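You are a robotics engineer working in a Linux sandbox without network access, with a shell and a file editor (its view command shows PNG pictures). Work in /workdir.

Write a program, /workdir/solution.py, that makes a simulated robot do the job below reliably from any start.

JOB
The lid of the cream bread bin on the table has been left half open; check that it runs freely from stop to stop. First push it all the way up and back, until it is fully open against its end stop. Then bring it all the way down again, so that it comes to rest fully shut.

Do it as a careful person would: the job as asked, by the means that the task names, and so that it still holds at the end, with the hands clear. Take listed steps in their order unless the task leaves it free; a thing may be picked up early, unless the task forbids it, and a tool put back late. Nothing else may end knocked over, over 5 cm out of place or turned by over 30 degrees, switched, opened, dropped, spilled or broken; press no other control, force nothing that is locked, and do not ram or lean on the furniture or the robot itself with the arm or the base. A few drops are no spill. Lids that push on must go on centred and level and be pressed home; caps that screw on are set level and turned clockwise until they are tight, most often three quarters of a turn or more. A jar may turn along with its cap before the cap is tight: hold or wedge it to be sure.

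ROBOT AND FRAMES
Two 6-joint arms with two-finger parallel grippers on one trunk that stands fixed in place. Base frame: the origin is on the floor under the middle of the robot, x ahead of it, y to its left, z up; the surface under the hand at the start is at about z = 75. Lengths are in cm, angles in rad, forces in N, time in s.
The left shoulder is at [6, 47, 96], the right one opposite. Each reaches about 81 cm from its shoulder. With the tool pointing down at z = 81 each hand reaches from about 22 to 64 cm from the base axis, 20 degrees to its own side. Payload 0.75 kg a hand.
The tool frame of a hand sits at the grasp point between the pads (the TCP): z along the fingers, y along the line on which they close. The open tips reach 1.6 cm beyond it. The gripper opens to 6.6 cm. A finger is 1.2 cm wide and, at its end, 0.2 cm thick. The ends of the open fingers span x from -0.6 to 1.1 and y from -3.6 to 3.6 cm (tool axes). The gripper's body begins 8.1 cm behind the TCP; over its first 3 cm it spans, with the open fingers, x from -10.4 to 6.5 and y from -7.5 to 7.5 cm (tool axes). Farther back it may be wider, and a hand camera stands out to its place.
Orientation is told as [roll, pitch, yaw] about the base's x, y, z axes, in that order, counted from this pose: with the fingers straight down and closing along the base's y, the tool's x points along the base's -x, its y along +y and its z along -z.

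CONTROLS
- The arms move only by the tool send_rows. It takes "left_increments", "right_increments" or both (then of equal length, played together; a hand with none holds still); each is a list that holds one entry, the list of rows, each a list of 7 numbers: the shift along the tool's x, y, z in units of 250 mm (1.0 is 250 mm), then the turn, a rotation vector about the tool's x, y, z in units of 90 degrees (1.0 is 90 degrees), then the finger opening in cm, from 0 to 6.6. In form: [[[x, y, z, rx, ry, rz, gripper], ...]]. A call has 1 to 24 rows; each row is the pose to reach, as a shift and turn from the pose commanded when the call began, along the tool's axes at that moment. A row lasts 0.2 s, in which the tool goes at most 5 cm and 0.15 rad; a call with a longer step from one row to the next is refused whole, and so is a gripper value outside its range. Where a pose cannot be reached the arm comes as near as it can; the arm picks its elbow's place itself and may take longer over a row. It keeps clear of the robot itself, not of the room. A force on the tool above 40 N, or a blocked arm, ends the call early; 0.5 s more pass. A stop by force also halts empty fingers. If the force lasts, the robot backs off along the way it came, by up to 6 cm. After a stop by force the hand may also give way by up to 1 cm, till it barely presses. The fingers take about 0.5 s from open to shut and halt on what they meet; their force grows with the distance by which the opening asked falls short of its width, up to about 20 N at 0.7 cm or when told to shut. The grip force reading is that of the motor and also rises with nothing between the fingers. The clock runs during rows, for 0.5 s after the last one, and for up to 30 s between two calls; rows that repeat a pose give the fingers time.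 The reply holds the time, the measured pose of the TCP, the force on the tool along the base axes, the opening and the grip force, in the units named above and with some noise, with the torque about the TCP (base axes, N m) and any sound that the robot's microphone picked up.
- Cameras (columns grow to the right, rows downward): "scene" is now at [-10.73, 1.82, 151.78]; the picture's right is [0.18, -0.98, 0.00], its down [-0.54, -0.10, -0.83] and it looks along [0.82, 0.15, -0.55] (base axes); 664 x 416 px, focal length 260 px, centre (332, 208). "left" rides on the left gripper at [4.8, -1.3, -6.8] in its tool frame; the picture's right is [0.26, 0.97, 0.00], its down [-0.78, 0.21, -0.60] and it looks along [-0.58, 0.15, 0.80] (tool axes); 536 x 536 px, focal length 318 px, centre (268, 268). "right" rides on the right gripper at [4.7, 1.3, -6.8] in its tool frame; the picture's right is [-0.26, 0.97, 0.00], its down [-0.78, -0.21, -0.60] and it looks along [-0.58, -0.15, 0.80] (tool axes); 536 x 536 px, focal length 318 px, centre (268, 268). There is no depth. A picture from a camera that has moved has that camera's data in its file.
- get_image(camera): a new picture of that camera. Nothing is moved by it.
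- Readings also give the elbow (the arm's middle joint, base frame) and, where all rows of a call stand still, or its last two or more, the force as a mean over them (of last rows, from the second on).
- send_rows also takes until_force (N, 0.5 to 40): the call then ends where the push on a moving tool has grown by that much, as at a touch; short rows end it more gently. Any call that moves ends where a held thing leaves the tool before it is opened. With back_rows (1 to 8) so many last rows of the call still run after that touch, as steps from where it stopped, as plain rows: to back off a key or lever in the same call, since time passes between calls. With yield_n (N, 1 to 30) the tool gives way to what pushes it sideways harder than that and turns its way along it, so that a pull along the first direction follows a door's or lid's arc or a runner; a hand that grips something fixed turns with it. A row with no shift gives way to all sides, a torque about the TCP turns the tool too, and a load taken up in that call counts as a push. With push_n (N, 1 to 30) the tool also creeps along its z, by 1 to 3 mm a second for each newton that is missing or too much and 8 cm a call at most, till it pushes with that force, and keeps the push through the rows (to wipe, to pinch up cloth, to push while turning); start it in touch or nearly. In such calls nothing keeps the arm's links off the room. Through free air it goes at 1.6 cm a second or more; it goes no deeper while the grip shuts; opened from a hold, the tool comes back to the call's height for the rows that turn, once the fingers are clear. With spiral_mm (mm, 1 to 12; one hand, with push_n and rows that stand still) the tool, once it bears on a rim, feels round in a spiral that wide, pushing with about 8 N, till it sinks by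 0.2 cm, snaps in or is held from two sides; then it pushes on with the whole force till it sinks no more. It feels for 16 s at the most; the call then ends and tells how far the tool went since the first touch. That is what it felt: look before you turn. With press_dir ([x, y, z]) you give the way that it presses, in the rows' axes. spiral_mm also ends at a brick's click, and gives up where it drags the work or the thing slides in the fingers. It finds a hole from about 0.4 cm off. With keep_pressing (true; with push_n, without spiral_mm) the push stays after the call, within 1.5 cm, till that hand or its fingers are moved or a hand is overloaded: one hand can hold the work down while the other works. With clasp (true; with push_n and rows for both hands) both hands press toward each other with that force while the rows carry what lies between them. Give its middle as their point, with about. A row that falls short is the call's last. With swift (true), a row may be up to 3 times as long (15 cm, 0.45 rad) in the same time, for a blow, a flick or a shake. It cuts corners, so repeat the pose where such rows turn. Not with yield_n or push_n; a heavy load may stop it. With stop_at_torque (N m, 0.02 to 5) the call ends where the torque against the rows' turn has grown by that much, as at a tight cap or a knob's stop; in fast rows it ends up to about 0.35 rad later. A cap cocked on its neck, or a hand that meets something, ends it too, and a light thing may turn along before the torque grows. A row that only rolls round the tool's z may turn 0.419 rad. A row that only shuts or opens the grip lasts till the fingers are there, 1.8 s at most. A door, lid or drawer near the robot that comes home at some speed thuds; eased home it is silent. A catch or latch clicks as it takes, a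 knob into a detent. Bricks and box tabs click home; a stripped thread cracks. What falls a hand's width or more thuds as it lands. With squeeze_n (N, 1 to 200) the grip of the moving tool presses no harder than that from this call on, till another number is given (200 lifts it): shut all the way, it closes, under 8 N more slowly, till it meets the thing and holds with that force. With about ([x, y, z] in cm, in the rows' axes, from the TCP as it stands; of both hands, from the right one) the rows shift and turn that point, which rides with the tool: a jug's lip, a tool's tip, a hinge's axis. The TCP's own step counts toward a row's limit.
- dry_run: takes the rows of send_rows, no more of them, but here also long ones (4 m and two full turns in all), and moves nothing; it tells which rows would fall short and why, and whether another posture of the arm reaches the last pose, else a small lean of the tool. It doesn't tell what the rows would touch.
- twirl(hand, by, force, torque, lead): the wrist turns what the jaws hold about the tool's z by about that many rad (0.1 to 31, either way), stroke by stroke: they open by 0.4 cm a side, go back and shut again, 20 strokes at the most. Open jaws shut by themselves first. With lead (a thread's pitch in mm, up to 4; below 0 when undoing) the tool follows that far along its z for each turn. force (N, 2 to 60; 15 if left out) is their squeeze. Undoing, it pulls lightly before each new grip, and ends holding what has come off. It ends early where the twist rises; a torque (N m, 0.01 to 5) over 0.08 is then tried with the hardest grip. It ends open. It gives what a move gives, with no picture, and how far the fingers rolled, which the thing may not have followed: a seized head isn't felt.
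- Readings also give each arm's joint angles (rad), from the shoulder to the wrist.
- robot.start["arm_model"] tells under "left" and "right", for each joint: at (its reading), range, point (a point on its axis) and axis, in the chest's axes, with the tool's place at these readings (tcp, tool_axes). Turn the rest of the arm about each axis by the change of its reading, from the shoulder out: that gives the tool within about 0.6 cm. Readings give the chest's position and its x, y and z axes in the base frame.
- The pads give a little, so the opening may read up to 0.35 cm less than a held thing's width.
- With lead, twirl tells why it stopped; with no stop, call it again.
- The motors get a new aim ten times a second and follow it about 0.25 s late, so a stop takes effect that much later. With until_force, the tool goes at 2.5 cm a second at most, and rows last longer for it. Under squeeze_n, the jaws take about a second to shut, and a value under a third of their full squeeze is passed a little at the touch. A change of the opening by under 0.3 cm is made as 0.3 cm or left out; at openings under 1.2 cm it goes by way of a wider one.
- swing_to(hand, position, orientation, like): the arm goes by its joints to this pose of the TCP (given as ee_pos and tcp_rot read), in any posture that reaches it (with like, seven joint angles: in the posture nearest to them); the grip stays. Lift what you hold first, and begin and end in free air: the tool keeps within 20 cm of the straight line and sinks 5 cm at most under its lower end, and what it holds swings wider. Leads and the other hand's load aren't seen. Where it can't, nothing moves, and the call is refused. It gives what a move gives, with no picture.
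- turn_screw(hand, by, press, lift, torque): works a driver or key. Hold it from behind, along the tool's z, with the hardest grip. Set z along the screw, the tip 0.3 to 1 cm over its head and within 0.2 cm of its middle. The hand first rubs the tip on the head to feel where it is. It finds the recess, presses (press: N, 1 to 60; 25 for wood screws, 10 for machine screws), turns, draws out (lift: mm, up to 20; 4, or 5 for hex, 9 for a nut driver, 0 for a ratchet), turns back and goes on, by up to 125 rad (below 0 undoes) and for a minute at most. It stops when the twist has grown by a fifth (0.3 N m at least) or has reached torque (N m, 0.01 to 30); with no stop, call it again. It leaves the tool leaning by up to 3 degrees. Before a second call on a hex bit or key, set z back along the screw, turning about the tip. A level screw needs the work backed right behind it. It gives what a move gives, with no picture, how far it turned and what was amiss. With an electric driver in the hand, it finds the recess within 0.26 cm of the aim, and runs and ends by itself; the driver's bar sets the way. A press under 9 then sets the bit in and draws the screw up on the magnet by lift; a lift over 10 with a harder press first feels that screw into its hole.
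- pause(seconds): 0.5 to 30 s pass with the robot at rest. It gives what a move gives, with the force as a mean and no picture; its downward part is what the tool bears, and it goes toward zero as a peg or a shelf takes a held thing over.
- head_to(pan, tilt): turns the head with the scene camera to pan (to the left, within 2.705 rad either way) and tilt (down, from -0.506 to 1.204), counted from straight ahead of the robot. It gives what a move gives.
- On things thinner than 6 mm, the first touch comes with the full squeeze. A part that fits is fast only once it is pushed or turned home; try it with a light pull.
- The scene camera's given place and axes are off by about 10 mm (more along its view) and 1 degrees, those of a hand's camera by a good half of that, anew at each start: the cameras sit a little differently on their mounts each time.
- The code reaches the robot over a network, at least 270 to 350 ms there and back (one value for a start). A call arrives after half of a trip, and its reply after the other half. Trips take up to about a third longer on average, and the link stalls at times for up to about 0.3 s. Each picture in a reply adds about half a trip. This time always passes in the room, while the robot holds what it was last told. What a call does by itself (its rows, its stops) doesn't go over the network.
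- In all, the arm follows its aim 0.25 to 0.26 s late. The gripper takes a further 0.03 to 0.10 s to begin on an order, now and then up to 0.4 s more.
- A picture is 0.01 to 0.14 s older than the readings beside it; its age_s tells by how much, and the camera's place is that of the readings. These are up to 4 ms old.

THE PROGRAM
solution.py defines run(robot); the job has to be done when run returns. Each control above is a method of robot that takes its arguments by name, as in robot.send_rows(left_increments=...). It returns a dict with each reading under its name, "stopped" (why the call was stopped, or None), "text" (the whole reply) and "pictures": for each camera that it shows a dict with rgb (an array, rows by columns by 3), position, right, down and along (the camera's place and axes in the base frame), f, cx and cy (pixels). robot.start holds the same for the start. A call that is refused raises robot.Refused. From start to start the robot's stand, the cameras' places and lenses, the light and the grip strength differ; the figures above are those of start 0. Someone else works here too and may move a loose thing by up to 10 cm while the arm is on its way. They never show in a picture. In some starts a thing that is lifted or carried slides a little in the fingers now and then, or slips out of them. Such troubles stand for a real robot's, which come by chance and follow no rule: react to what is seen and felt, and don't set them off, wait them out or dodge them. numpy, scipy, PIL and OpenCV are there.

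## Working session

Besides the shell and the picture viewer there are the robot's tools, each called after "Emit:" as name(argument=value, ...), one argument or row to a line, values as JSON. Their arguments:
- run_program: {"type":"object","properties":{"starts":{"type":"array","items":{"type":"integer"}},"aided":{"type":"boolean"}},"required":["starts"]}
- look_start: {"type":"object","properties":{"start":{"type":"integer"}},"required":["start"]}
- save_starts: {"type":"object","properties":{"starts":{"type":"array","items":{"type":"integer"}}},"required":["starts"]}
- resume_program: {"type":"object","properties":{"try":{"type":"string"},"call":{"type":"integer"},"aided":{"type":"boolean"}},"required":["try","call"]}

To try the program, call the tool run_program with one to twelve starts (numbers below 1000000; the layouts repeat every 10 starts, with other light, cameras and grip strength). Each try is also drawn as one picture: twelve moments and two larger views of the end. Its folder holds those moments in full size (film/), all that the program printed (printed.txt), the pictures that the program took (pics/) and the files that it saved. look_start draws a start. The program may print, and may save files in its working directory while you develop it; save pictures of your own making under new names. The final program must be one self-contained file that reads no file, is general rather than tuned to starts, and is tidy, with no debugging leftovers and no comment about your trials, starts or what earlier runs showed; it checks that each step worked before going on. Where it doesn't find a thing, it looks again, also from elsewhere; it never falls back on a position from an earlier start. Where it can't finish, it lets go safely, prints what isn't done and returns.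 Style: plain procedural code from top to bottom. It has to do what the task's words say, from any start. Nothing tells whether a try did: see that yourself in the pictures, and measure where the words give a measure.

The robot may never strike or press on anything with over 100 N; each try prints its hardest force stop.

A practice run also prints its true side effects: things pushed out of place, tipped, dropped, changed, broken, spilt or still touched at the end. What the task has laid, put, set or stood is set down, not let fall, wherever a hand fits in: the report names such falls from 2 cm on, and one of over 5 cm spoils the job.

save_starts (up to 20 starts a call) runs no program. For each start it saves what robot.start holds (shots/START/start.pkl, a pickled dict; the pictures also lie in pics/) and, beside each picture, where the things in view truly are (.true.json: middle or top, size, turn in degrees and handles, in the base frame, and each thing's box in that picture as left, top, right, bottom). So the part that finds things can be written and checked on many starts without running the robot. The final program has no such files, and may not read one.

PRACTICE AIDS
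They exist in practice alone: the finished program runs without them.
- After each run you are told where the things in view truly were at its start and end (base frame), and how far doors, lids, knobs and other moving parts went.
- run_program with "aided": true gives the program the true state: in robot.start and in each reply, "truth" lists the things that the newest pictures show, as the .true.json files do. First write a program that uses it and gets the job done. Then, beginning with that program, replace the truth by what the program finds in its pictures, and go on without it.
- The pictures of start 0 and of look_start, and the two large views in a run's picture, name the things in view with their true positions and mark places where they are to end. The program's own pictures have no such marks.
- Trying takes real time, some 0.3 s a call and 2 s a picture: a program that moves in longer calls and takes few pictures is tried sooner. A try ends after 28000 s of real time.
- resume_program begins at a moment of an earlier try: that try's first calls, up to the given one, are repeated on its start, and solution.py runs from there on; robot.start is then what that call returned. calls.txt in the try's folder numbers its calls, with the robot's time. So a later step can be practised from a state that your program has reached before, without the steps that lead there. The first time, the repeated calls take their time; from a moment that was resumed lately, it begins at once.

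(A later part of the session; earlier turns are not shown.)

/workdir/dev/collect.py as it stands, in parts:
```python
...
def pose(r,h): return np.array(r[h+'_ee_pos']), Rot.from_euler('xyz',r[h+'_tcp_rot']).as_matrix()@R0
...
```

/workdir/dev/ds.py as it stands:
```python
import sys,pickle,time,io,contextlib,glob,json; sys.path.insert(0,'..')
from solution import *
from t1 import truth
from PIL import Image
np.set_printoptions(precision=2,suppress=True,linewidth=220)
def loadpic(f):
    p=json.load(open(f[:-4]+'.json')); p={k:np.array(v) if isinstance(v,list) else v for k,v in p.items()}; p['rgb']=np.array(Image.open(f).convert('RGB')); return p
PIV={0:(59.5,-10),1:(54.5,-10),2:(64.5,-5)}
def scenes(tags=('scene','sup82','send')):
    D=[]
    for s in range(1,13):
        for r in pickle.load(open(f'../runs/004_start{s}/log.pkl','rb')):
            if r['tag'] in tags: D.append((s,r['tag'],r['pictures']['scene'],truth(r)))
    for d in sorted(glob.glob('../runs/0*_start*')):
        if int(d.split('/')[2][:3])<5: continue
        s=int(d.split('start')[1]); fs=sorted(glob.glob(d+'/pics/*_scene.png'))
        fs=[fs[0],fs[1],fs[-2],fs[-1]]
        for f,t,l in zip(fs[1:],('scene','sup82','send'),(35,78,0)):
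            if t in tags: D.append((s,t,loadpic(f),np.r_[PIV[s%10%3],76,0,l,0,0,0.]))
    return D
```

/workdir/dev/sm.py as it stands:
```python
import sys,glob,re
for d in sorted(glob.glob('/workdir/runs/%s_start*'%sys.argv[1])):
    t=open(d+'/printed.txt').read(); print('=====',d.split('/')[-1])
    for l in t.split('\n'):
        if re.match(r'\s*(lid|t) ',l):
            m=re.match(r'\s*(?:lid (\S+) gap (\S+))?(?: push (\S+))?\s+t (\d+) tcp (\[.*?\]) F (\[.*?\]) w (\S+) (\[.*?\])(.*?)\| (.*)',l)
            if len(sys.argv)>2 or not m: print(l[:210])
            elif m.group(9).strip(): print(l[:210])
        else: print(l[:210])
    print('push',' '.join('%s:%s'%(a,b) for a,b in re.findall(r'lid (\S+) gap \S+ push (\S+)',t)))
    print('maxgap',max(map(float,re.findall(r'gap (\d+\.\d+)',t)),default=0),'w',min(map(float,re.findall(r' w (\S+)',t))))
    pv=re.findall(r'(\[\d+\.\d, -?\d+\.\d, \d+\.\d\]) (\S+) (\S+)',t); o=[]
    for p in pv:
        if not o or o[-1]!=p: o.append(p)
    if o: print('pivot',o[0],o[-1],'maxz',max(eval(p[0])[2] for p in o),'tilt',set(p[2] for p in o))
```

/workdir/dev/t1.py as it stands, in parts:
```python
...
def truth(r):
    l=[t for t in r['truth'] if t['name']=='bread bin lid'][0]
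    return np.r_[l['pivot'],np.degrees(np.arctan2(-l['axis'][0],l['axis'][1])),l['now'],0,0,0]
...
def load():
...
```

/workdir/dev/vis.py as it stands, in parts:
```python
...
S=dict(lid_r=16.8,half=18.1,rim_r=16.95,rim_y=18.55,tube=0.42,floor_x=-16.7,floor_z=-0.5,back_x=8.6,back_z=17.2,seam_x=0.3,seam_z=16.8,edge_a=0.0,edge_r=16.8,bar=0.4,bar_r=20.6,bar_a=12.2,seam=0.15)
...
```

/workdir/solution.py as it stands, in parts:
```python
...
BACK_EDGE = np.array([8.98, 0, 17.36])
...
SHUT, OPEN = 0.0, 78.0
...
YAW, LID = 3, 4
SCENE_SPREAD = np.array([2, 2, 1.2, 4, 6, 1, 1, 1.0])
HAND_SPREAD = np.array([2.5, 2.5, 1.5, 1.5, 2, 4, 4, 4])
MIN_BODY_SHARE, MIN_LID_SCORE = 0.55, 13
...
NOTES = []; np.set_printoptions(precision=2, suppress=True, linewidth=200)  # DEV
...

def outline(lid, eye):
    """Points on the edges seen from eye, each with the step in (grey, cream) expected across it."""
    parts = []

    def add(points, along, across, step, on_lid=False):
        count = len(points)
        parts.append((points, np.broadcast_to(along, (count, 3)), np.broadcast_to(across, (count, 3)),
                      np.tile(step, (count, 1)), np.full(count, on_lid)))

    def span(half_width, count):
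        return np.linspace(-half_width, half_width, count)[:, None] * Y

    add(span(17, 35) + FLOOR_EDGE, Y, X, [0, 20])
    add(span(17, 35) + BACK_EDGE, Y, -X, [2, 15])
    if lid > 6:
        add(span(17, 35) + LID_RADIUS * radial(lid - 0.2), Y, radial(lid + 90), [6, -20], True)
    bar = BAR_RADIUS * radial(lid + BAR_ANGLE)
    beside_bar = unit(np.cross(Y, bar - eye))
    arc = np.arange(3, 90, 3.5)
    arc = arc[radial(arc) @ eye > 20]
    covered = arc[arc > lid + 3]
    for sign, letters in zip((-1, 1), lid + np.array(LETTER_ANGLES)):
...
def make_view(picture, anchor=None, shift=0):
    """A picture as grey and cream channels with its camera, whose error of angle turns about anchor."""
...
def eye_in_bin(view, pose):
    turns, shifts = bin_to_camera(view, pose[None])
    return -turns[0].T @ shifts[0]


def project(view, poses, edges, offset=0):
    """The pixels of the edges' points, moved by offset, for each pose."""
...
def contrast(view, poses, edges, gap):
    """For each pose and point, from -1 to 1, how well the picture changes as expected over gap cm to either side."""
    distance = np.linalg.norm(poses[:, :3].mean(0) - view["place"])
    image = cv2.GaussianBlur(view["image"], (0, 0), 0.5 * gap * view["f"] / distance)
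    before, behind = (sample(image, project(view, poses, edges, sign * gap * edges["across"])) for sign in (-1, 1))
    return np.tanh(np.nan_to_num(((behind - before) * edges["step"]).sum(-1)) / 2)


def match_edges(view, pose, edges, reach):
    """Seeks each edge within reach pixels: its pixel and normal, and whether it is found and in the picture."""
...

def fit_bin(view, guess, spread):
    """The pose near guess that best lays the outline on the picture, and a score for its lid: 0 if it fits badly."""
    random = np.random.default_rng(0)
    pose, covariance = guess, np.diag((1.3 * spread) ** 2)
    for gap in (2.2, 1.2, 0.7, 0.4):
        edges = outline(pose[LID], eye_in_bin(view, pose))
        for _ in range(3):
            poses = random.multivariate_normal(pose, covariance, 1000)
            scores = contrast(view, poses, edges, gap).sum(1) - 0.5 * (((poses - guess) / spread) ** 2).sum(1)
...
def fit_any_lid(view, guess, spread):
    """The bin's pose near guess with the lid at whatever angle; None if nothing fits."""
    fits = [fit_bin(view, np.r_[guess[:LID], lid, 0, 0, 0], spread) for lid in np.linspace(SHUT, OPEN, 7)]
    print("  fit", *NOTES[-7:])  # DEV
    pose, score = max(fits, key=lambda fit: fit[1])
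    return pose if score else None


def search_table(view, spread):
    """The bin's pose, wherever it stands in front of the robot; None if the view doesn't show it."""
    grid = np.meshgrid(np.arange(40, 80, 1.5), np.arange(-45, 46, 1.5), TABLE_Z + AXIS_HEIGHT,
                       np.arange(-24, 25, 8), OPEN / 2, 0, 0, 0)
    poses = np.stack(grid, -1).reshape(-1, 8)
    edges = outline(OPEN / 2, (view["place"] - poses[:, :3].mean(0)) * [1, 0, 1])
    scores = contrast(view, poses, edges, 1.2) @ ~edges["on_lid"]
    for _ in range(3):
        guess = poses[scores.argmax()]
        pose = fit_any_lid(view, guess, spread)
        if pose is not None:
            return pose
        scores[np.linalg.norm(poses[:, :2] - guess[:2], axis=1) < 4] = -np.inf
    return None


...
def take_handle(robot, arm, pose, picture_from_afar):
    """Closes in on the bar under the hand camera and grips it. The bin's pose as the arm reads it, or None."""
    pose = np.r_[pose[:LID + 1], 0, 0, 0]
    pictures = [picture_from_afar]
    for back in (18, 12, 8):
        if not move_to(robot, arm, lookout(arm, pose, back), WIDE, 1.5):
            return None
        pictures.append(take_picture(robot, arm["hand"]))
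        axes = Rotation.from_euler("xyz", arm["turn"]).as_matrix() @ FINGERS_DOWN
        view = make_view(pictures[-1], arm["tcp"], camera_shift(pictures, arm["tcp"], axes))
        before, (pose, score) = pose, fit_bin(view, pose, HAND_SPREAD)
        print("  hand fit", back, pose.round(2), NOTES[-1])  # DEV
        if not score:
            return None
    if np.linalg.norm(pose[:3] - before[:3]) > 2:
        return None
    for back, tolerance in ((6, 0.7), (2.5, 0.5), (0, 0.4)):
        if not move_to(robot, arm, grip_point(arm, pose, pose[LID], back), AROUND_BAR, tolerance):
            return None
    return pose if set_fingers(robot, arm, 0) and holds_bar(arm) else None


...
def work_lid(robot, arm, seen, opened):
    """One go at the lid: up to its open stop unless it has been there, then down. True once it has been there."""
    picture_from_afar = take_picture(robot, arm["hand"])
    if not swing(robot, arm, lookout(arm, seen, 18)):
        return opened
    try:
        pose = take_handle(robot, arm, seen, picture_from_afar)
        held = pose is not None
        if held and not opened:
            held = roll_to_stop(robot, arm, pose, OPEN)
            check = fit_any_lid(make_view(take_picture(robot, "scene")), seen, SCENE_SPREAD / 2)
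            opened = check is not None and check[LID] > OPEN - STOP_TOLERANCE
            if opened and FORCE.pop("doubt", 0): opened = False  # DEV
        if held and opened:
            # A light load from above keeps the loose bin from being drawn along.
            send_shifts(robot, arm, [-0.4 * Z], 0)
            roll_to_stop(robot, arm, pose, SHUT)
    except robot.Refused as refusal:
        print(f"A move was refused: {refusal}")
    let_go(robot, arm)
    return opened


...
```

```bash
cd /workdir && python dev/sm.py 007 all | awk '/007_start34/,/007_start35/' | cut -c1-150 | head -60; ls runs/007_start34/pics | grep png; python - <<'E'
from PIL import Image
import glob
fs=sorted(glob.glob('runs/007_start34/pics/*_scene.png'))
W=Image.new('RGB',(1620,780))
for c,f in enumerate(fs[1:4]): W.paste(Image.open(f).crop((200,40,560,300)).resize((540,390),Image.LANCZOS),(c*540,0))
fs=sorted(glob.glob('runs/007_start34/pics/*_right.png'))
for c,f in enumerate([fs[2],fs[4],fs[6]]): W.paste(Image.open(f).resize((390,390),Image.LANCZOS),(c*540,390))
W.save('dev/m1.png')
E
```

```text
===== 007_start34
  fit -3.8:0.79/14 34.5:0.81/61 34.5:0.81/61 34.6:0.81/61 67.6:0.79/12 68.1:0.79/12 72.3:0.79/9
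The lid is seen at about 34 degrees.
  arm ('right', 46, 12, np.float64(0.5312725866753383))
   t 12 tcp [ 29.6  -13.77 103.33] F [0.  1.3 7.2] w 6.6 [0. 0. 0.]   | None None None None None
   t 13 tcp [ 29.23 -13.26 102.81] F [ -3.5 -11.4  -2.6] w 6.6 [ 1.  1. -1.]   | None None None None None
  shift [-0.34 -0.2   1.07] 0.18
  hand fit 18 [ 55.18 -11.22  75.1    0.34  34.82   1.7   -2.87   1.82] 34.8:0.82/52
   t 16 tcp [ 33.24 -15.78  98.34] F [-1.   1.7  7.5] w 6.6 [-1.  1.  1.]   | None None None None None
  shift [-0.27 -0.07  0.9 ] 0.11
  hand fit 12 [ 55.18 -11.72  75.37   0.39  34.95   1.13  -2.61   1.96] 35.0:0.91/62
   t 19 tcp [ 35.92 -14.8   96.19] F [-7.4 -9.8  1.1] w 6.6 [-1.  1. -1.]   | None None None None None
  shift [-0.26 -0.09  0.94] 0.12
  hand fit 8 [ 55.3  -11.81  75.37   0.37  35.06   0.96  -2.16   2.21] 35.1:0.85/62
   t 21 tcp [ 37.22 -14.65  94.82] F [ -6.9 -10.6   1.3] w 3.6 [-1.  1. -1.]   | None None None None None
   t 22 tcp [ 39.68 -13.85  92.32] F [-7.8 -9.3  2.3] w 3.6 [-1.  1. -1.]   | None None None None None
   t 24 tcp [ 41.28 -13.55  90.47] F [-8.6 -8.8  3.4] w 3.6 [-1.  1. -1.]   | None None None None None
   t 26 tcp [ 41.36 -13.47  90.48] F [ -8.8 -12.1   1.5] w 0.51 [-1.  1. -1.]   | None None None None None
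   t 27 tcp [ 41.97 -13.43  91.03] F [-12.2 -11.4   0.7] w 0.51 [-1.   0.3 -1. ]   | None None None None None
  lid 37.5 gap 0.04   t 28 tcp [ 43.2  -13.41  92.  ] F [-10.5 -10.1  -0.5] w 0.51 [-1.   0.4 -1. ]   | None None None None None
  lid 41.8 gap 0.04   t 30 tcp [ 44.29 -13.4   92.75] F [-12.9 -10.2   0.6] w 0.51 [-1.  1. -1.]   | None None None None None
  lid 45.5 gap 0.03   t 31 tcp [ 45.55 -13.35  93.49] F [-11.9 -12.4  -2.2] w 0.48 [-1.  1. -1.]   | None None None None None
  lid 49.6 gap 0.03   t 33 tcp [ 46.87 -13.34  94.12] F [-11.4 -11.2   0.2] w 0.48 [-1.  1. -1.]   | None None None None None
  lid 53.7 gap 0.05   t 34 tcp [ 48.25 -13.32  94.67] F [-12.8 -11.1  -2.1] w 0.48 [-1.  1. -1.]   | None None None None None
  lid 57.8 gap 0.06   t 36 tcp [ 49.64 -13.31  95.11] F [-13.5 -12.8  -2.1] w 0.48 [-1.  1. -1.]   | None None None None None
  lid 61.9 gap 0.08   t 37 tcp [ 51.1  -13.28  95.45] F [-13.3 -12.6  -1.5] w 0.48 [-1.  1. -1.]   | None None None None None
  lid 66.1 gap 0.11   t 39 tcp [ 52.54 -13.24  95.68] F [-12.6 -10.5  -1.9] w 0.45 [-1.  1. -1.]   | None None None None None
  lid 70.1 gap 0.14   t 40 tcp [ 53.16 -13.22  95.78] F [-14.5 -12.3  -1.9] w 0.45 [-1.  1. -1.]   | None None None None None
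  lid 71.9 gap 0.13   t 42 tcp [ 53.5  -13.24  95.79] F [-14.7 -11.8  -2.2] w 0.45 [-1.  1. -1.]   | None None None None None
  lid 72.8 gap 0.13 push 14.8   t 43 tcp [ 53.9  -13.23  95.83] F [-13.8 -11.1  -2.2] w 0.45 [-1.  1. -1.]   | None None None None None
  lid 74.0 gap 0.13 push 13.8   t 44 tcp [ 54.34 -13.23  95.86] F [-14.6 -11.   -1.5] w 0.45 [-1.  1. -1.]   | None None None None None
  lid 75.2 gap 0.13 push 14.7   t 46 tcp [ 54.64 -13.21  95.85] F [-14.6 -11.   -2.6] w 0.45 [-1.  1. -1.]   | None None None None None
  lid 76.0 gap 0.15 push 14.6   t 47 tcp [ 54.92 -13.23  95.86] F [-14.8 -11.2  -2.5] w 0.45 [-1.  1. -1.]   | None None None None None
  lid 76.8 gap 0.14 push 14.8   t 49 tcp [ 55.42 -13.19  95.85] F [-13.3 -11.1  -0.9] w 0.45 [-1.  1. -1.]   | None None None None None
  lid 78.2 gap 0.17 push 13.4   t 50 tcp [ 55.47 -13.17  95.84] F [-21.2 -15.4  -1. ] w 0.45 [-1.  1. -1.]   | None None None None None
  lid 78.3 gap 0.19 push 21.3   t 51 tcp [ 55.48 -13.21  95.85] F [6.9 8.2 6. ] w 0.45 [-1.  1. -1.]   | None None None None None
  fit -1.4:0.60/7 10.9:0.61/1 29.6:0.61/7 31.1:0.61/15 60.6:0.13/18 71.0:0.38/28 73.8:0.35/28
   t 57 tcp [ 55.43 -13.17  95.79] F [-6.1 -5.  -2.4] w 3.63 [-1.  1. -1.]   | None None None None None
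   t 58 tcp [ 54.17 -13.37  95.46] F [13.3 11.  -4.2] w 3.63 [ 0.1 -1.   1. ]   | None None None None None
   t 60 tcp [ 55.1  -13.34  97.12] F [-1.4 -1.3 -8. ] w 3.63 [-1.  -0.7 -1. ]   | None None None None None
   t 61 tcp [ 52.97 -13.53  97.61] F [14.8 12.  -1.5] w 3.63 [ 1. -1.  1.]   | None None None None None
   t 63 tcp [ 50.27 -14.85 101.48] F [12.8 11.1 -0.9] w 3.63 [ 1. -1.  1.]   | None None None None None
   t 64 tcp [ 50.45 -14.58 103.48] F [ 1.6  0.3 -8.4] w 6.6 [ 1. -1. -1.]   | None None None None None
  fit -1.5:0.67/7 22.7:0.42/11 30.4:0.69/14 30.8:0.69/15 70.9:0.49/38 71.2:0.49/38 71.4:0.49/38
The lid is seen at about 31 degrees.
  arm ('right', 46, 12, np.float64(0.5302270036888741))
   t 74 tcp [ 28.66 -13.75 102.51] F [-0.4  0.7  6.5] w 6.6 [0. 0. 0.]   | None None None None None
   t 76 tcp [ 28.28 -13.27 101.97] F [-2.8 -7.1  0.4] w 6.6 [ 1.  1. -1.]   | None None None None None
  shift [-0.1  -1.81 -2.82] 0.68
  hand fit 18 [ 54.6  -11.86  75.82   0.58  29.97   1.75  -3.25   1.89] 30.0:0.74/4
   t 78 tcp [ 28.19 -13.15 101.89] F [ -1.8 -12.8  -3.8] w 3.6 [ 1.  1. -1.]   | None None None None None
   t 80 tcp [ 27.78 -13.39 102.45] F [ 2.7  0.9 -9.2] w 3.6 [ 1. -1. -1.]   | None None None None None
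   t 81 tcp [ 26.3  -13.96 104.14] F [ 2.1  2.8 -8.6] w 3.6 [ 1. -1. -1.]   | None None None None None
   t 83 tcp [ 22.73 -14.91 107.68] F [ 2.2  2.2 -7.9] w 3.6 [ 1. -1. -1.]   | None None None None None
   t 84 tcp [ 22.71 -14.99 107.83] F [ 0.5  4.1 -5.3] w 6.6 [ 1. -1. -1.]   | None None None None None
  fit -1.5:0.67/7 24.4:0.40/14 30.8:0.69/14 30.9:0.69/15 70.9:0.48/38 71.2:0.48/38 71.4:0.49/38
The lid is seen at about 31 degrees.
  arm ('right', 46, 12, np.float64(0.5299972802093383))
   t 95 tcp [ 28.67 -13.77 102.55] F [-0.4  0.7  6.6] w 6.6 [0. 0. 0.]   | None None None None None
   t 96 tcp [ 28.39 -13.28 101.9 ] F [-3.6 -8.6 -1.5] w 6.6 [ 0.9  1.  -1. ]   | None None None None None
000_left.png
000_right.png
000_scene.png
005_scene.png
006_right.png
010_right.png
012_right.png
015_right.png
043_scene.png
054_scene.png
055_right.png
059_right.png
069_scene.png
070_right.png
074_right.png
084_scene.png
085_right.png
089_right.png
099_scene.png
100_right.png
104_right.png
113_scene.png
```

View /workdir/dev/m1.png

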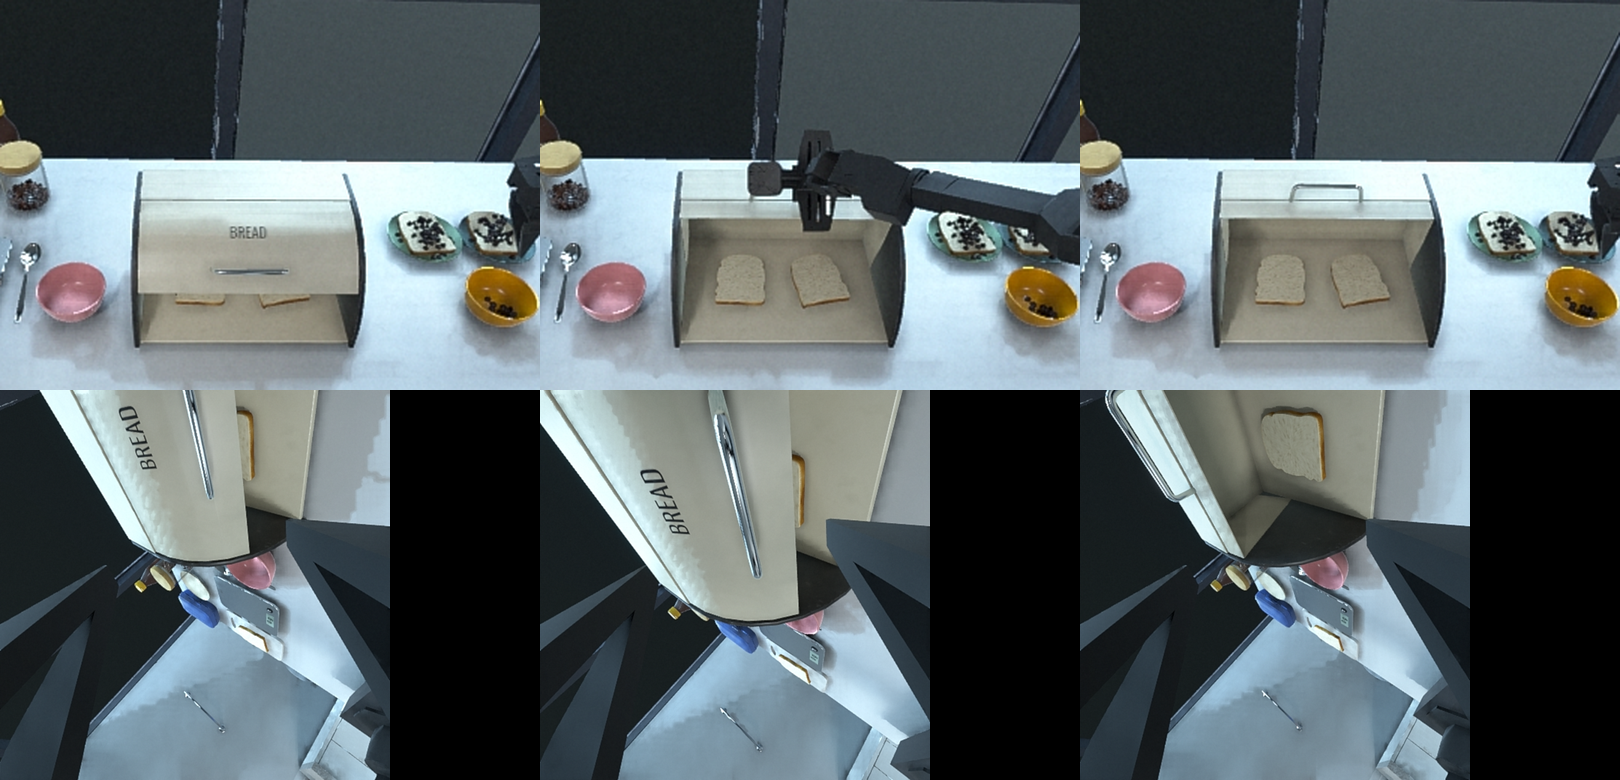

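```bash
cd /workdir/dev && cat > p8.py <<'E'
from ds import *
import solution as S, cv2
def draw(pic,view,pose,sc=5,box=(260,120,480,290)):
    im=cv2.resize(pic['rgb'],None,fx=sc,fy=sc,interpolation=cv2.INTER_CUBIC)
    e=outline(pose[4],eye_in_bin(view,pose)); px=project(view,pose[None],e)[0]
    c=contrast(view,pose[None],e,0.5)[0]
    for p,v in zip(px,c): cv2.circle(im,tuple(int(x) for x in (p+0.5)*sc),2,(0,200,0) if v>0.3 else (255,0,0) if v<-0.3 else (255,160,0),-1)
    return im[box[1]*sc:box[3]*sc,box[0]*sc:box[2]*sc]
if __name__=='__main__':
    p0=loadpic('../runs/007_start34/pics/005_scene.png'); p1=loadpic('../runs/007_start34/pics/054_scene.png')
    v0,v1=make_view(p0),make_view(p1)
    a=search_table(v0,SCENE_SPREAD); print(a)
    t=a.copy(); t[4]=78
    b,_=fit_bin(v1,np.r_[a[:4],78,0,0,0],SCENE_SPREAD); print(b)
    for p in (t,b):
        e=outline(p[4],eye_in_bin(v1,p))
        print([ (round(contrast(v1,p[None],e,g)[0]@e['on_lid']),round(contrast(v1,p[None],e,g)[0]@~e['on_lid'])) for g in (2.2,1.2,.7,.4)])
    Image.fromarray(np.vstack([np.hstack([draw(p0,v0,a),draw(p1,v1,t)]),np.hstack([draw(p1,v1,b),draw(p1,v1,b)*0])])).resize((1650,1275)).save('m1.png')
E
python p8.py
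```

```text
  fit -3.8:0.79/14 34.5:0.81/61 34.5:0.81/61 34.6:0.81/61 67.6:0.79/12 68.1:0.79/12 72.3:0.79/9
[55.9  -8.27 75.8   0.12 34.45 -0.21 -0.27  0.19]
[55.71 -8.54 75.75  0.08 77.98 -0.36 -0.17  0.09]
[(35, 84), (35, 79), (36, 89), (38, 93)]
[(35, 84), (35, 79), (36, 89), (38, 92)]
```

View /workdir/dev/m1.png

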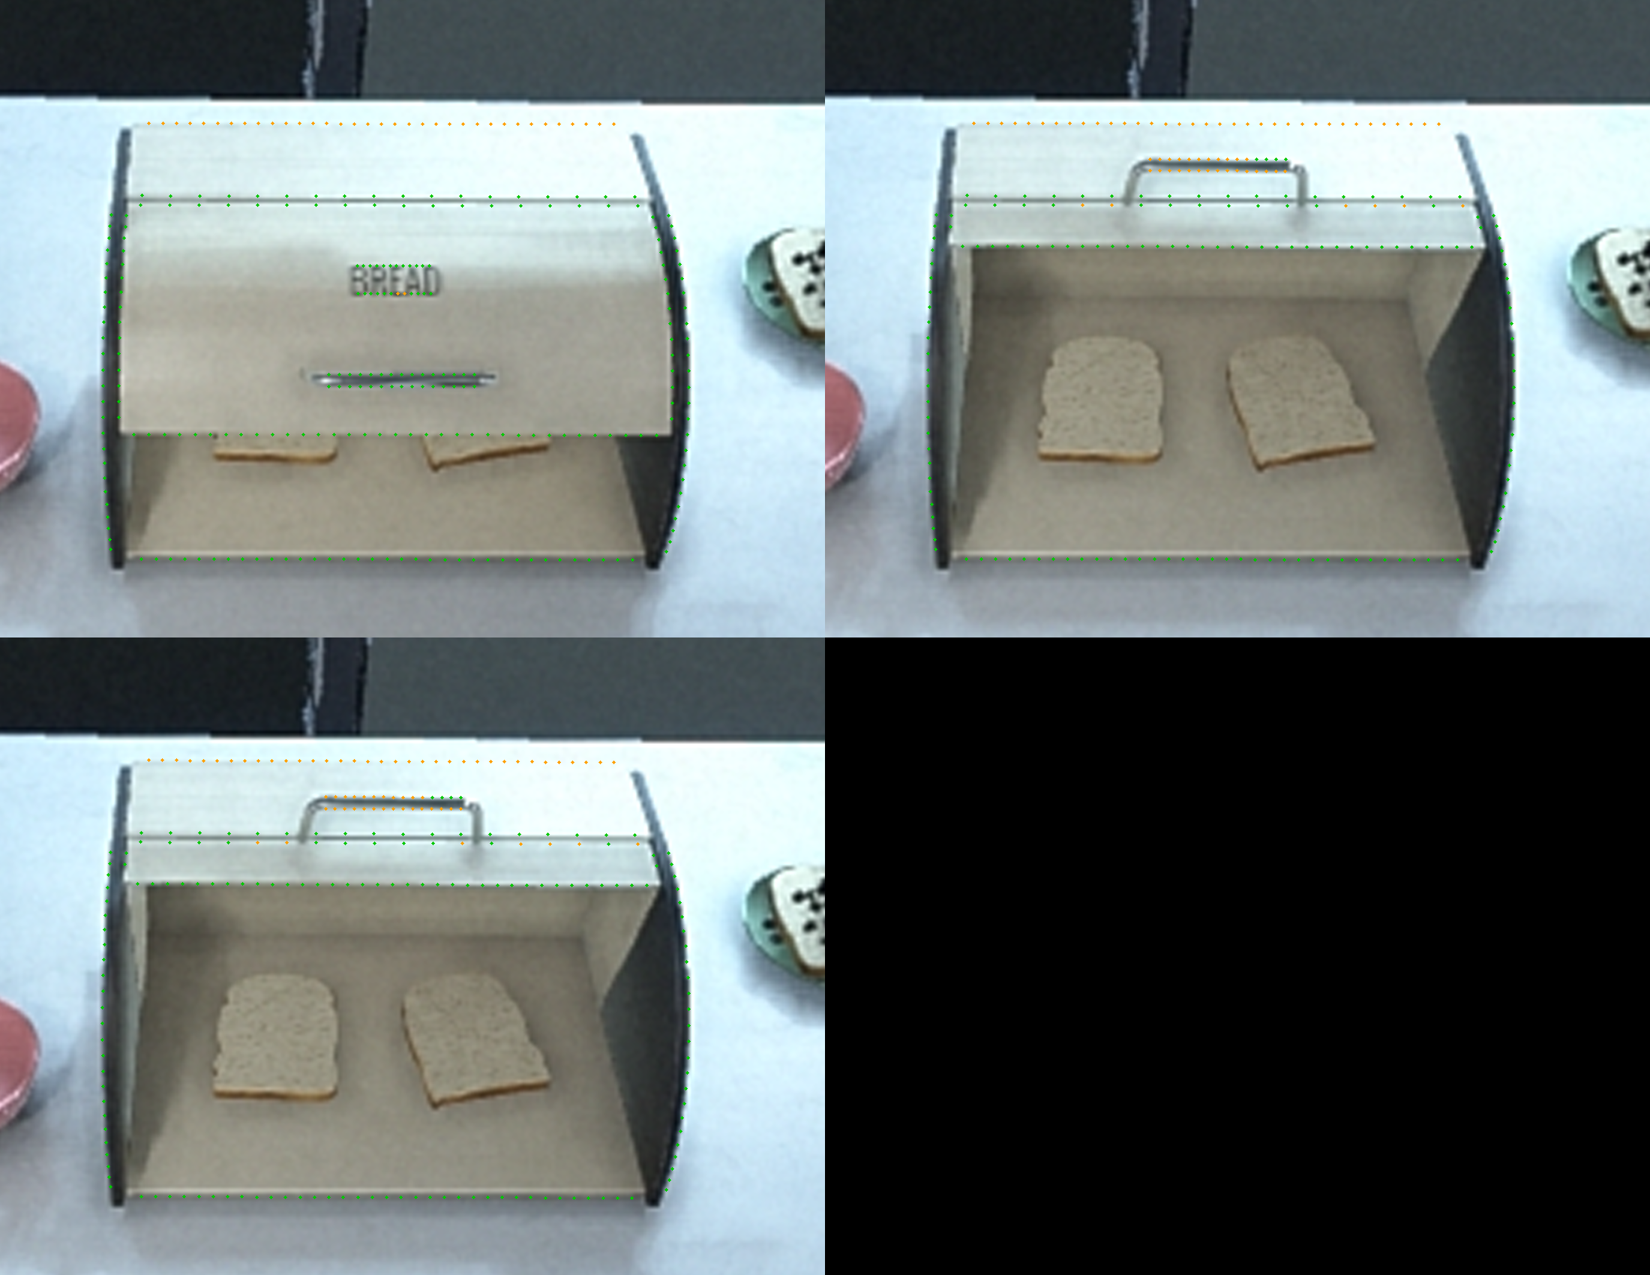

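```bash
cd /workdir/dev && nproc && python - <<'E'
import pickle,collections
L=pickle.load(open('../runs/004_start1/log.pkl','rb'))
from t1 import truth
for r in L:
    if r.get('pictures'): print(r['tag'],list(r['pictures']),truth(r)[4] if truth(r) is not None else None)
E
cat t1.py | head -30
cat > p9.py <<'E'
from ds import *
from p8 import draw
import solution as S
p1=loadpic('../runs/007_start34/pics/054_scene.png'); v1=make_view(p1)
g=np.array([55.9,-8.27,75.8,0.12,78,0,0,0])
import itertools
bad=None
for dx,dz in itertools.product((-1.5,-.7,0,.7,1.5),(0,.2)):
    b,s=fit_bin(v1,g+np.r_[dx,0,dz,0,0,0,0,0],SCENE_SPREAD); print(dx,dz,b,S.NOTES[-1])
    if not s: bad=b
if bad is not None: Image.fromarray(draw(p1,v1,bad)).save('m1.png')
E
python p9.py
```

```text
2
start ['scene', 'right', 'left'] 35.0
park ['right'] 35.0
scene ['scene'] 35.0
pre20 ['right'] 35.0
pre11 ['right'] 35.0
near ['right'] 35.0
grip ['scene'] 35.9
sup72 ['scene'] 70.3
sup82 ['scene'] 78.0
sdn6 ['scene'] 7.8
sdn-5 ['scene'] -0.0
end ['right'] -0.0
send ['scene'] -0.0
import pickle,time,glob
from vis import *
from PIL import Image
np.set_printoptions(precision=2,suppress=True,linewidth=200)
def truth(r):
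    l=[t for t in r['truth'] if t['name']=='bread bin lid'][0]
    return np.r_[l['pivot'],np.degrees(np.arctan2(-l['axis'][0],l['axis'][1])),l['now'],0,0,0]
def tcp(pic,s0):
    # tcp from the camera's place
    return None
def load():
    D=[]
    for f in ['../runs/002_start0/log.pkl']+[f'../runs/004_start{s}/log.pkl' for s in range(1,13)]:
        for r in pickle.load(open(f,'rb')):
            if r['tag'] in('move','start','park'): continue
            for c,pic in r['pictures'].items():
                P,A=cam(pic)
                D.append(dict(name=f.split('/')[2]+'_'+r['tag'],cam=c,pic=pic,pivot=None if c=='scene' else P+8.4*A[2],true=truth(r),tag=r['tag']))
    return D
if __name__=='__main__':
    D=load(); rng=np.random.default_rng(0); out=[];ims=[]
    for d in D:
        if d['tag'] not in ('scene','pre20','pre11','v0','v1','v3','v4','w0','w2'): continue
        t0=time.time(); img=channels(d['pic']['rgb'])
        sig=np.array([2,2,1.2,1.5,1.5,1,1,1.]) if d['cam']=='scene' else np.array([2,2,1.2,1.5,1.5,4,4,4.])
        st=search(img,d['pic'],d['pivot'],d['true'],sig,(2,1.2,.7) if d['cam']=='scene' else (2.5,1.2,.6,.3),rng)
        s1=st; st,info=refine(img,d['pic'],d['pivot'],st,d['true'],sig)
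        o,tg,n,ok,seen,r,top,_=info
        print(d['name'],s1-d['true'],st-d['true'],'in %.2f'%((abs(r)<1).sum()/seen.sum()),'%.1f'%(time.time()-t0))
        d['st']=st; out.append(d)
-1.5 0 [55.44 -8.61 75.56  0.09 78.02 -0.41  0.04  0.06] 78.0:0.78/38
-1.5 0.2 [55.51 -8.62 75.63  0.1  78.   -0.42 -0.02  0.06] 78.0:0.78/38
-0.7 0 [55.59 -8.57 75.66  0.08 78.   -0.38 -0.07  0.08] 78.0:0.78/38
-0.7 0.2 [55.65 -8.58 75.73  0.09 77.98 -0.39 -0.13  0.08] 78.0:0.78/38
0 0 [55.71 -8.54 75.75  0.08 77.98 -0.36 -0.16  0.09] 78.0:0.78/38
0 0.2 [56.17 -8.4  76.33 -0.97 71.5  -0.05  0.39  0.1 ] 71.5:0.49/38
0.7 0 [56.31 -8.37 76.3  -0.96 71.43 -0.04  0.36  0.11] 71.4:0.49/38
0.7 0.2 [56.37 -8.37 76.39 -0.95 71.39 -0.05  0.29  0.11] 71.4:0.49/38
1.5 0 [56.53 -8.34 76.36 -0.93 71.31 -0.04  0.25  0.12] 71.3:0.49/38
1.5 0.2 [56.57 -8.35 76.47 -0.93 71.27 -0.05  0.18  0.12] 71.3:0.49/38
```

View /workdir/dev/m1.png

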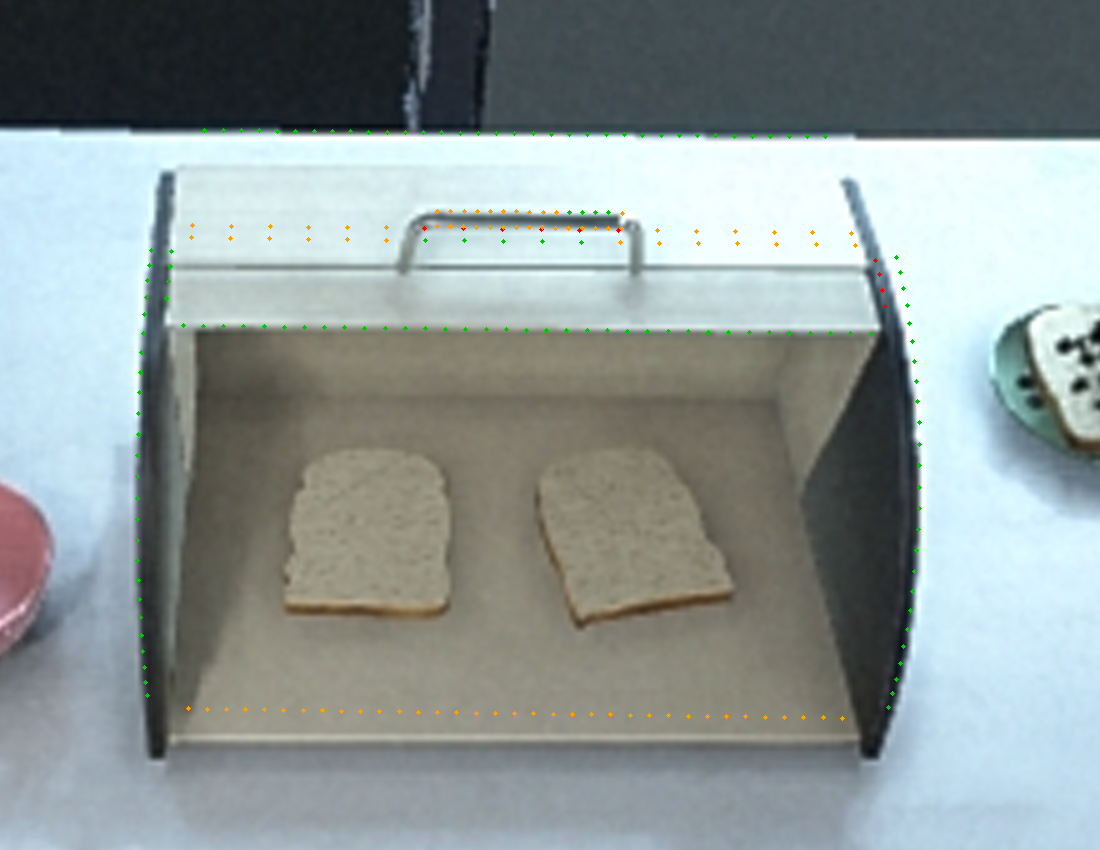

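```bash
cd /workdir && cp solution.py dev/solution_v007.py && python - <<'E'
s=open('solution.py').read()
def rep(a,b):
    global s
    assert s.count(a)==1,(s.count(a),a)
    s=s.replace(a,b)
rep('add(span(17, 35) + BACK_EDGE, Y, -X, [2, 15])','add(span(17, 35) + BACK_EDGE, Y, -X, [0, 15])')
i=s.index('def fit_bin('); j=s.index('def search_table(')
s=s[:i]+'''def rough_fit(view, guess, spread):
    """Lays the outline roughly on the picture, by a random search that narrows from blurred edges to sharp ones."""
    random = np.random.default_rng(round(abs(guess[LID])))
    pose, covariance = guess, np.diag((1.3 * spread) ** 2)
    for gap in (2.2, 1.2, 0.7, 0.4):
        edges = outline(pose[LID], eye_in_bin(view, pose))
        for _ in range(3):
            poses = random.multivariate_normal(pose, covariance, 1000)
            scores = contrast(view, poses, edges, gap).sum(1) - 0.5 * (((poses - guess) / spread) ** 2).sum(1)
            best = poses[np.argsort(-scores)[:50]]
            pose, covariance = best.mean(0), 0.3 * covariance + 0.9 * np.cov(best.T)
    return pose


def fine_fit(view, pose, guess, spread):
    """Draws the outline onto the nearest edges: the new pose, and the share of the body's outline that lies on one."""
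    guess = with_lid(guess, pose[LID])
    for reach in (6, 4, 3, 2):
        edges = outline(pose[LID], eye_in_bin(view, pose))
        pixels, normals, found, in_picture = match_edges(view, pose, edges, reach)
        for _ in range(6):
            nudged = pose + 1e-3 * np.vstack([np.zeros(8), np.eye(8)])
            misses = ((project(view, nudged, edges) - pixels) * normals).sum(-1)
            miss, slope = misses[0], (misses[1:] - misses[0]) / 1e-3
            weighted = slope * found / (2 + 2 * (3 * miss / reach) ** 2) ** 2
            pose = pose - np.linalg.solve(weighted @ slope.T + np.diag(spread ** -2),
                                          weighted @ miss + (pose - guess) / spread ** 2)
    body = ~edges["on_lid"]
    return pose, (body & found & (abs(miss) < 1)).sum() / max((body & in_picture).sum(), 0.6 * body.sum())


def lid_score(view, pose):
    """How clearly the lid shows at the pose's angle. A mere sheen shows as well a little to either side."""
    edges = outline(pose[LID], eye_in_bin(view, pose))
    poses = np.array([with_lid(pose, pose[LID] + aside) for aside in (0, -5, 5)])
    here, *flanks = contrast(view, poses, edges, 0.5) @ edges["on_lid"]
    return here - max(0, min(flanks))


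def fit_bin(view, guess, spread):
    """The bin's pose near guess, with the lid at whatever angle; None if the picture doesn't show it there."""
    fits = [fine_fit(view, rough_fit(view, with_lid(guess, lid), spread), guess, spread)
            for lid in (guess[LID], *np.linspace(SHUT, OPEN, 4))]
    body = max(fits, key=lambda fit: fit[1])[0]
    poses = [with_lid(body, lid) for lid in np.arange(SHUT - 2, OPEN + 3)]
    pose, share = fine_fit(view, max(poses, key=lambda pose: lid_score(view, pose)), guess, spread)
    sc = np.array([lid_score(view, p) for p in poses]); far = abs(np.array(poses)[:, LID] - pose[LID]) > 5  # DEV
    NOTES[:] = [[f[1] for f in fits], share, lid_score(view, pose), sc[far].max(), np.array(poses)[far, LID][sc[far].argmax()]]  # DEV
    print("  fit", pose, np.array(NOTES[0]), "share %.2f score %.0f next %.0f at %.0f" % tuple(NOTES[1:]))  # DEV
    return pose if share > MIN_BODY_SHARE and lid_score(view, pose) > MIN_LID_SCORE else None


'''+s[j:]
rep('''def outline(lid, eye):''','''def with_lid(pose, lid):
    return np.r_[pose[:LID], lid, pose[LID + 1:]]


def outline(lid, eye):''')
rep("pose = fit_any_lid(view, guess, spread)","pose = fit_bin(view, guess, spread)")
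rep("check = fit_any_lid(","check = fit_bin(")
rep('''        before, (pose, score) = pose, fit_bin(view, pose, HAND_SPREAD)
        print("  hand fit", back, pose.round(2), NOTES[-1])  # DEV
        if not score:
''','''        before, pose = pose, fit_bin(view, pose, HAND_SPREAD)
        if pose is None:
''')
open('solution.py','w').write(s)
E
cd dev && cat > p10.py <<'E'
from ds import *
import solution as S, cv2
from multiprocessing import Pool
cv2.setNumThreads(1)
D=scenes(('scene','sup72','sup82','sdn6','send'))
D=[d for d in D if not (d[0]==34 and d[1]!='scene')]
t=np.r_[54.5,-10,76,0,78,0,0,0.]
D+=[(34,'sup82',loadpic('../runs/007_start34/pics/043_scene.png'),t),(34,'free78',loadpic('../runs/007_start34/pics/054_scene.png'),t)]
def spoil(pic,r):
    im=pic['rgb'].astype(np.float32)*r.uniform(.7,1.2)*r.uniform(.94,1.06,3)
    im=cv2.GaussianBlur(im,(0,0),r.uniform(.2,.7))+r.normal(0,r.uniform(0,3),im.shape)
    return {**pic,'rgb':np.clip(im,0,255).astype(np.uint8)}
def f(a):
    i,k=a; s,tag,pic,tr=D[i]
    if k: pic=spoil(pic,np.random.default_rng(i*100+k))
    view=make_view(pic)
    with contextlib.redirect_stdout(io.StringIO()):
        p=search_table(view,SCENE_SPREAD)
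    return s,tag,k,(p-tr)[:5] if p is not None else np.full(5,np.nan),list(S.NOTES)
if __name__=='__main__':
    t0=time.time()
    with Pool(2) as P: R=P.map(f,[(i,int(k)) for i in range(len(D)) for k in sys.argv[1:]])
    print(time.time()-t0)
    for tag in sorted(set(r[1] for r in R)):
        r=[x for x in R if x[1]==tag]; e=np.array([x[3] for x in r]); n=np.array([x[4][1:] for x in r])
        print(tag,len(r),'none',np.isnan(e[:,0]).sum(),'err min',np.nanmin(e,0),'max',np.nanmax(e,0),'share %.2f score %.0f margin %.0f'%(n[:,0].min(),n[:,1].min(),(n[:,1]-n[:,2]).min()))
        for x in r:
            if not abs(x[3][4])<1.6 or x[4][2]-x[4][3]<6 or min(x[4][0])<.5: print('    ',x[0],x[2],x[3],np.array(x[4][0]),np.array(x[4][1:]))
E
OMP_NUM_THREADS=1 python p10.py 0
```

```text
165.82818150520325
free78 1 none 0 err min [ 1.16  1.67 -0.3   0.15 -0.01] max [ 1.16  1.67 -0.3   0.15 -0.01] share 0.78 score 38 margin 23
     34 0 [ 1.16  1.67 -0.3   0.15 -0.01] [0.69 0.67 0.69 0.49 0.78] [ 0.78 38.1  15.03 31.  ]
scene 27 none 0 err min [-2.57 -3.42 -2.1  -2.66 -0.53] max [1.87 1.73 1.59 1.4  0.27] share 0.79 score 49 margin 38
     1 0 [ 1.   -1.86 -0.95 -0.23 -0.53] [0.84 0.82 0.84 0.51 0.48] [ 0.84 58.51 12.46 68.  ]
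sdn6 12 none 1 err min [-2.87 -3.34 -1.46 -3.27 -9.01] max [ 2.48  1.1   1.26  0.96 -0.66] share 0.29 score 8 margin 0
     1 0 [ 2.03 -2.02  0.05 -1.04 -8.73] [0.57 0.58 0.58 0.57 0.55] [ 0.58 20.3  10.22 61.  ]
     2 0 [-0.58  0.79 -1.46  0.64 -0.73] [0.71 0.73 0.72 0.39 0.66] [ 0.73 21.11  5.05 42.  ]
     3 0 [-0.55 -3.34 -0.51 -0.78 -1.1 ] [0.31 0.71 0.39 0.37 0.65] [ 0.71 24.01  3.96 69.  ]
     4 0 [nan nan nan nan nan] [0.23 0.29 0.21 0.23 0.22] [ 0.29  7.73  7.33 59.  ]
     5 0 [-0.39  0.26 -0.48 -1.21 -1.06] [0.8  0.8  0.8  0.41 0.78] [ 0.8  24.45  6.12 42.  ]
     8 0 [-2.87 -0.91  1.26 -3.27 -0.66] [0.84 0.43 0.84 0.38 0.79] [ 0.84 19.    5.74 43.  ]
     9 0 [-0.68  1.1   0.02  0.96 -0.81] [0.66 0.67 0.67 0.34 0.62] [ 0.67 23.88  7.99 76.  ]
     10 0 [ 2.04 -0.54 -0.94  0.09 -0.92] [0.31 0.72 0.72 0.3  0.65] [ 0.72 25.9   4.27 75.  ]
     11 0 [ 2.48 -0.15  0.08 -1.77 -9.01] [0.6  0.58 0.58 0.57 0.57] [ 0.59 18.15  6.32 21.  ]
send 26 none 0 err min [-2.09 -3.25 -2.2  -1.85 -1.36] max [2.07 1.6  1.83 1.72 0.34] share 0.77 score 22 margin 10
     1 0 [ 0.42 -1.86 -1.4  -0.59 -0.73] [0.78 0.82 0.79 0.44 0.77] [ 0.82 29.37 10.47 65.  ]
sup72 12 none 0 err min [-2.72 -3.45 -1.13 -3.04 -0.39] max [2.03 1.03 1.54 0.83 0.57] share 0.63 score 21 margin 1
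     1 0 [ 0.92 -2.02 -0.86  0.08 -0.39] [0.43 0.58 0.57 0.43 0.63] [ 0.63 23.87 20.65 32.  ]
     4 0 [ 0.25 -0.83 -0.5  -0.66 -0.25] [0.67 0.67 0.67 0.74 0.74] [ 0.74 21.22 15.53 31.  ]
     5 0 [-0.44  0.18 -0.22 -0.9  -0.11] [0.33 0.67 0.69 0.77 0.77] [ 0.77 20.8  15.81 30.  ]
     7 0 [-0.21 -0.01  0.81  0.24  0.  ] [0.61 0.6  0.61 0.69 0.69] [ 0.69 20.89 20.14 32.  ]
     9 0 [-0.69  1.03  0.33  0.83  0.27] [0.6  0.56 0.57 0.63 0.63] [ 0.63 22.8  17.64 31.  ]
     11 0 [ 0.33 -0.09 -0.26 -0.42  0.04] [0.63 0.56 0.57 0.63 0.63] [ 0.63 22.18 19.62 32.  ]
sup82 27 none 0 err min [-2.66 -3.42 -1.66 -3.14 -1.01] max [1.88 1.7  1.6  1.29 1.23] share 0.65 score 17 margin 9
     3 0 [-0.47 -3.42 -0.28 -0.63  0.73] [0.31 0.66 0.67 0.71 0.71] [ 0.71 28.33 11.08 41.  ]
```

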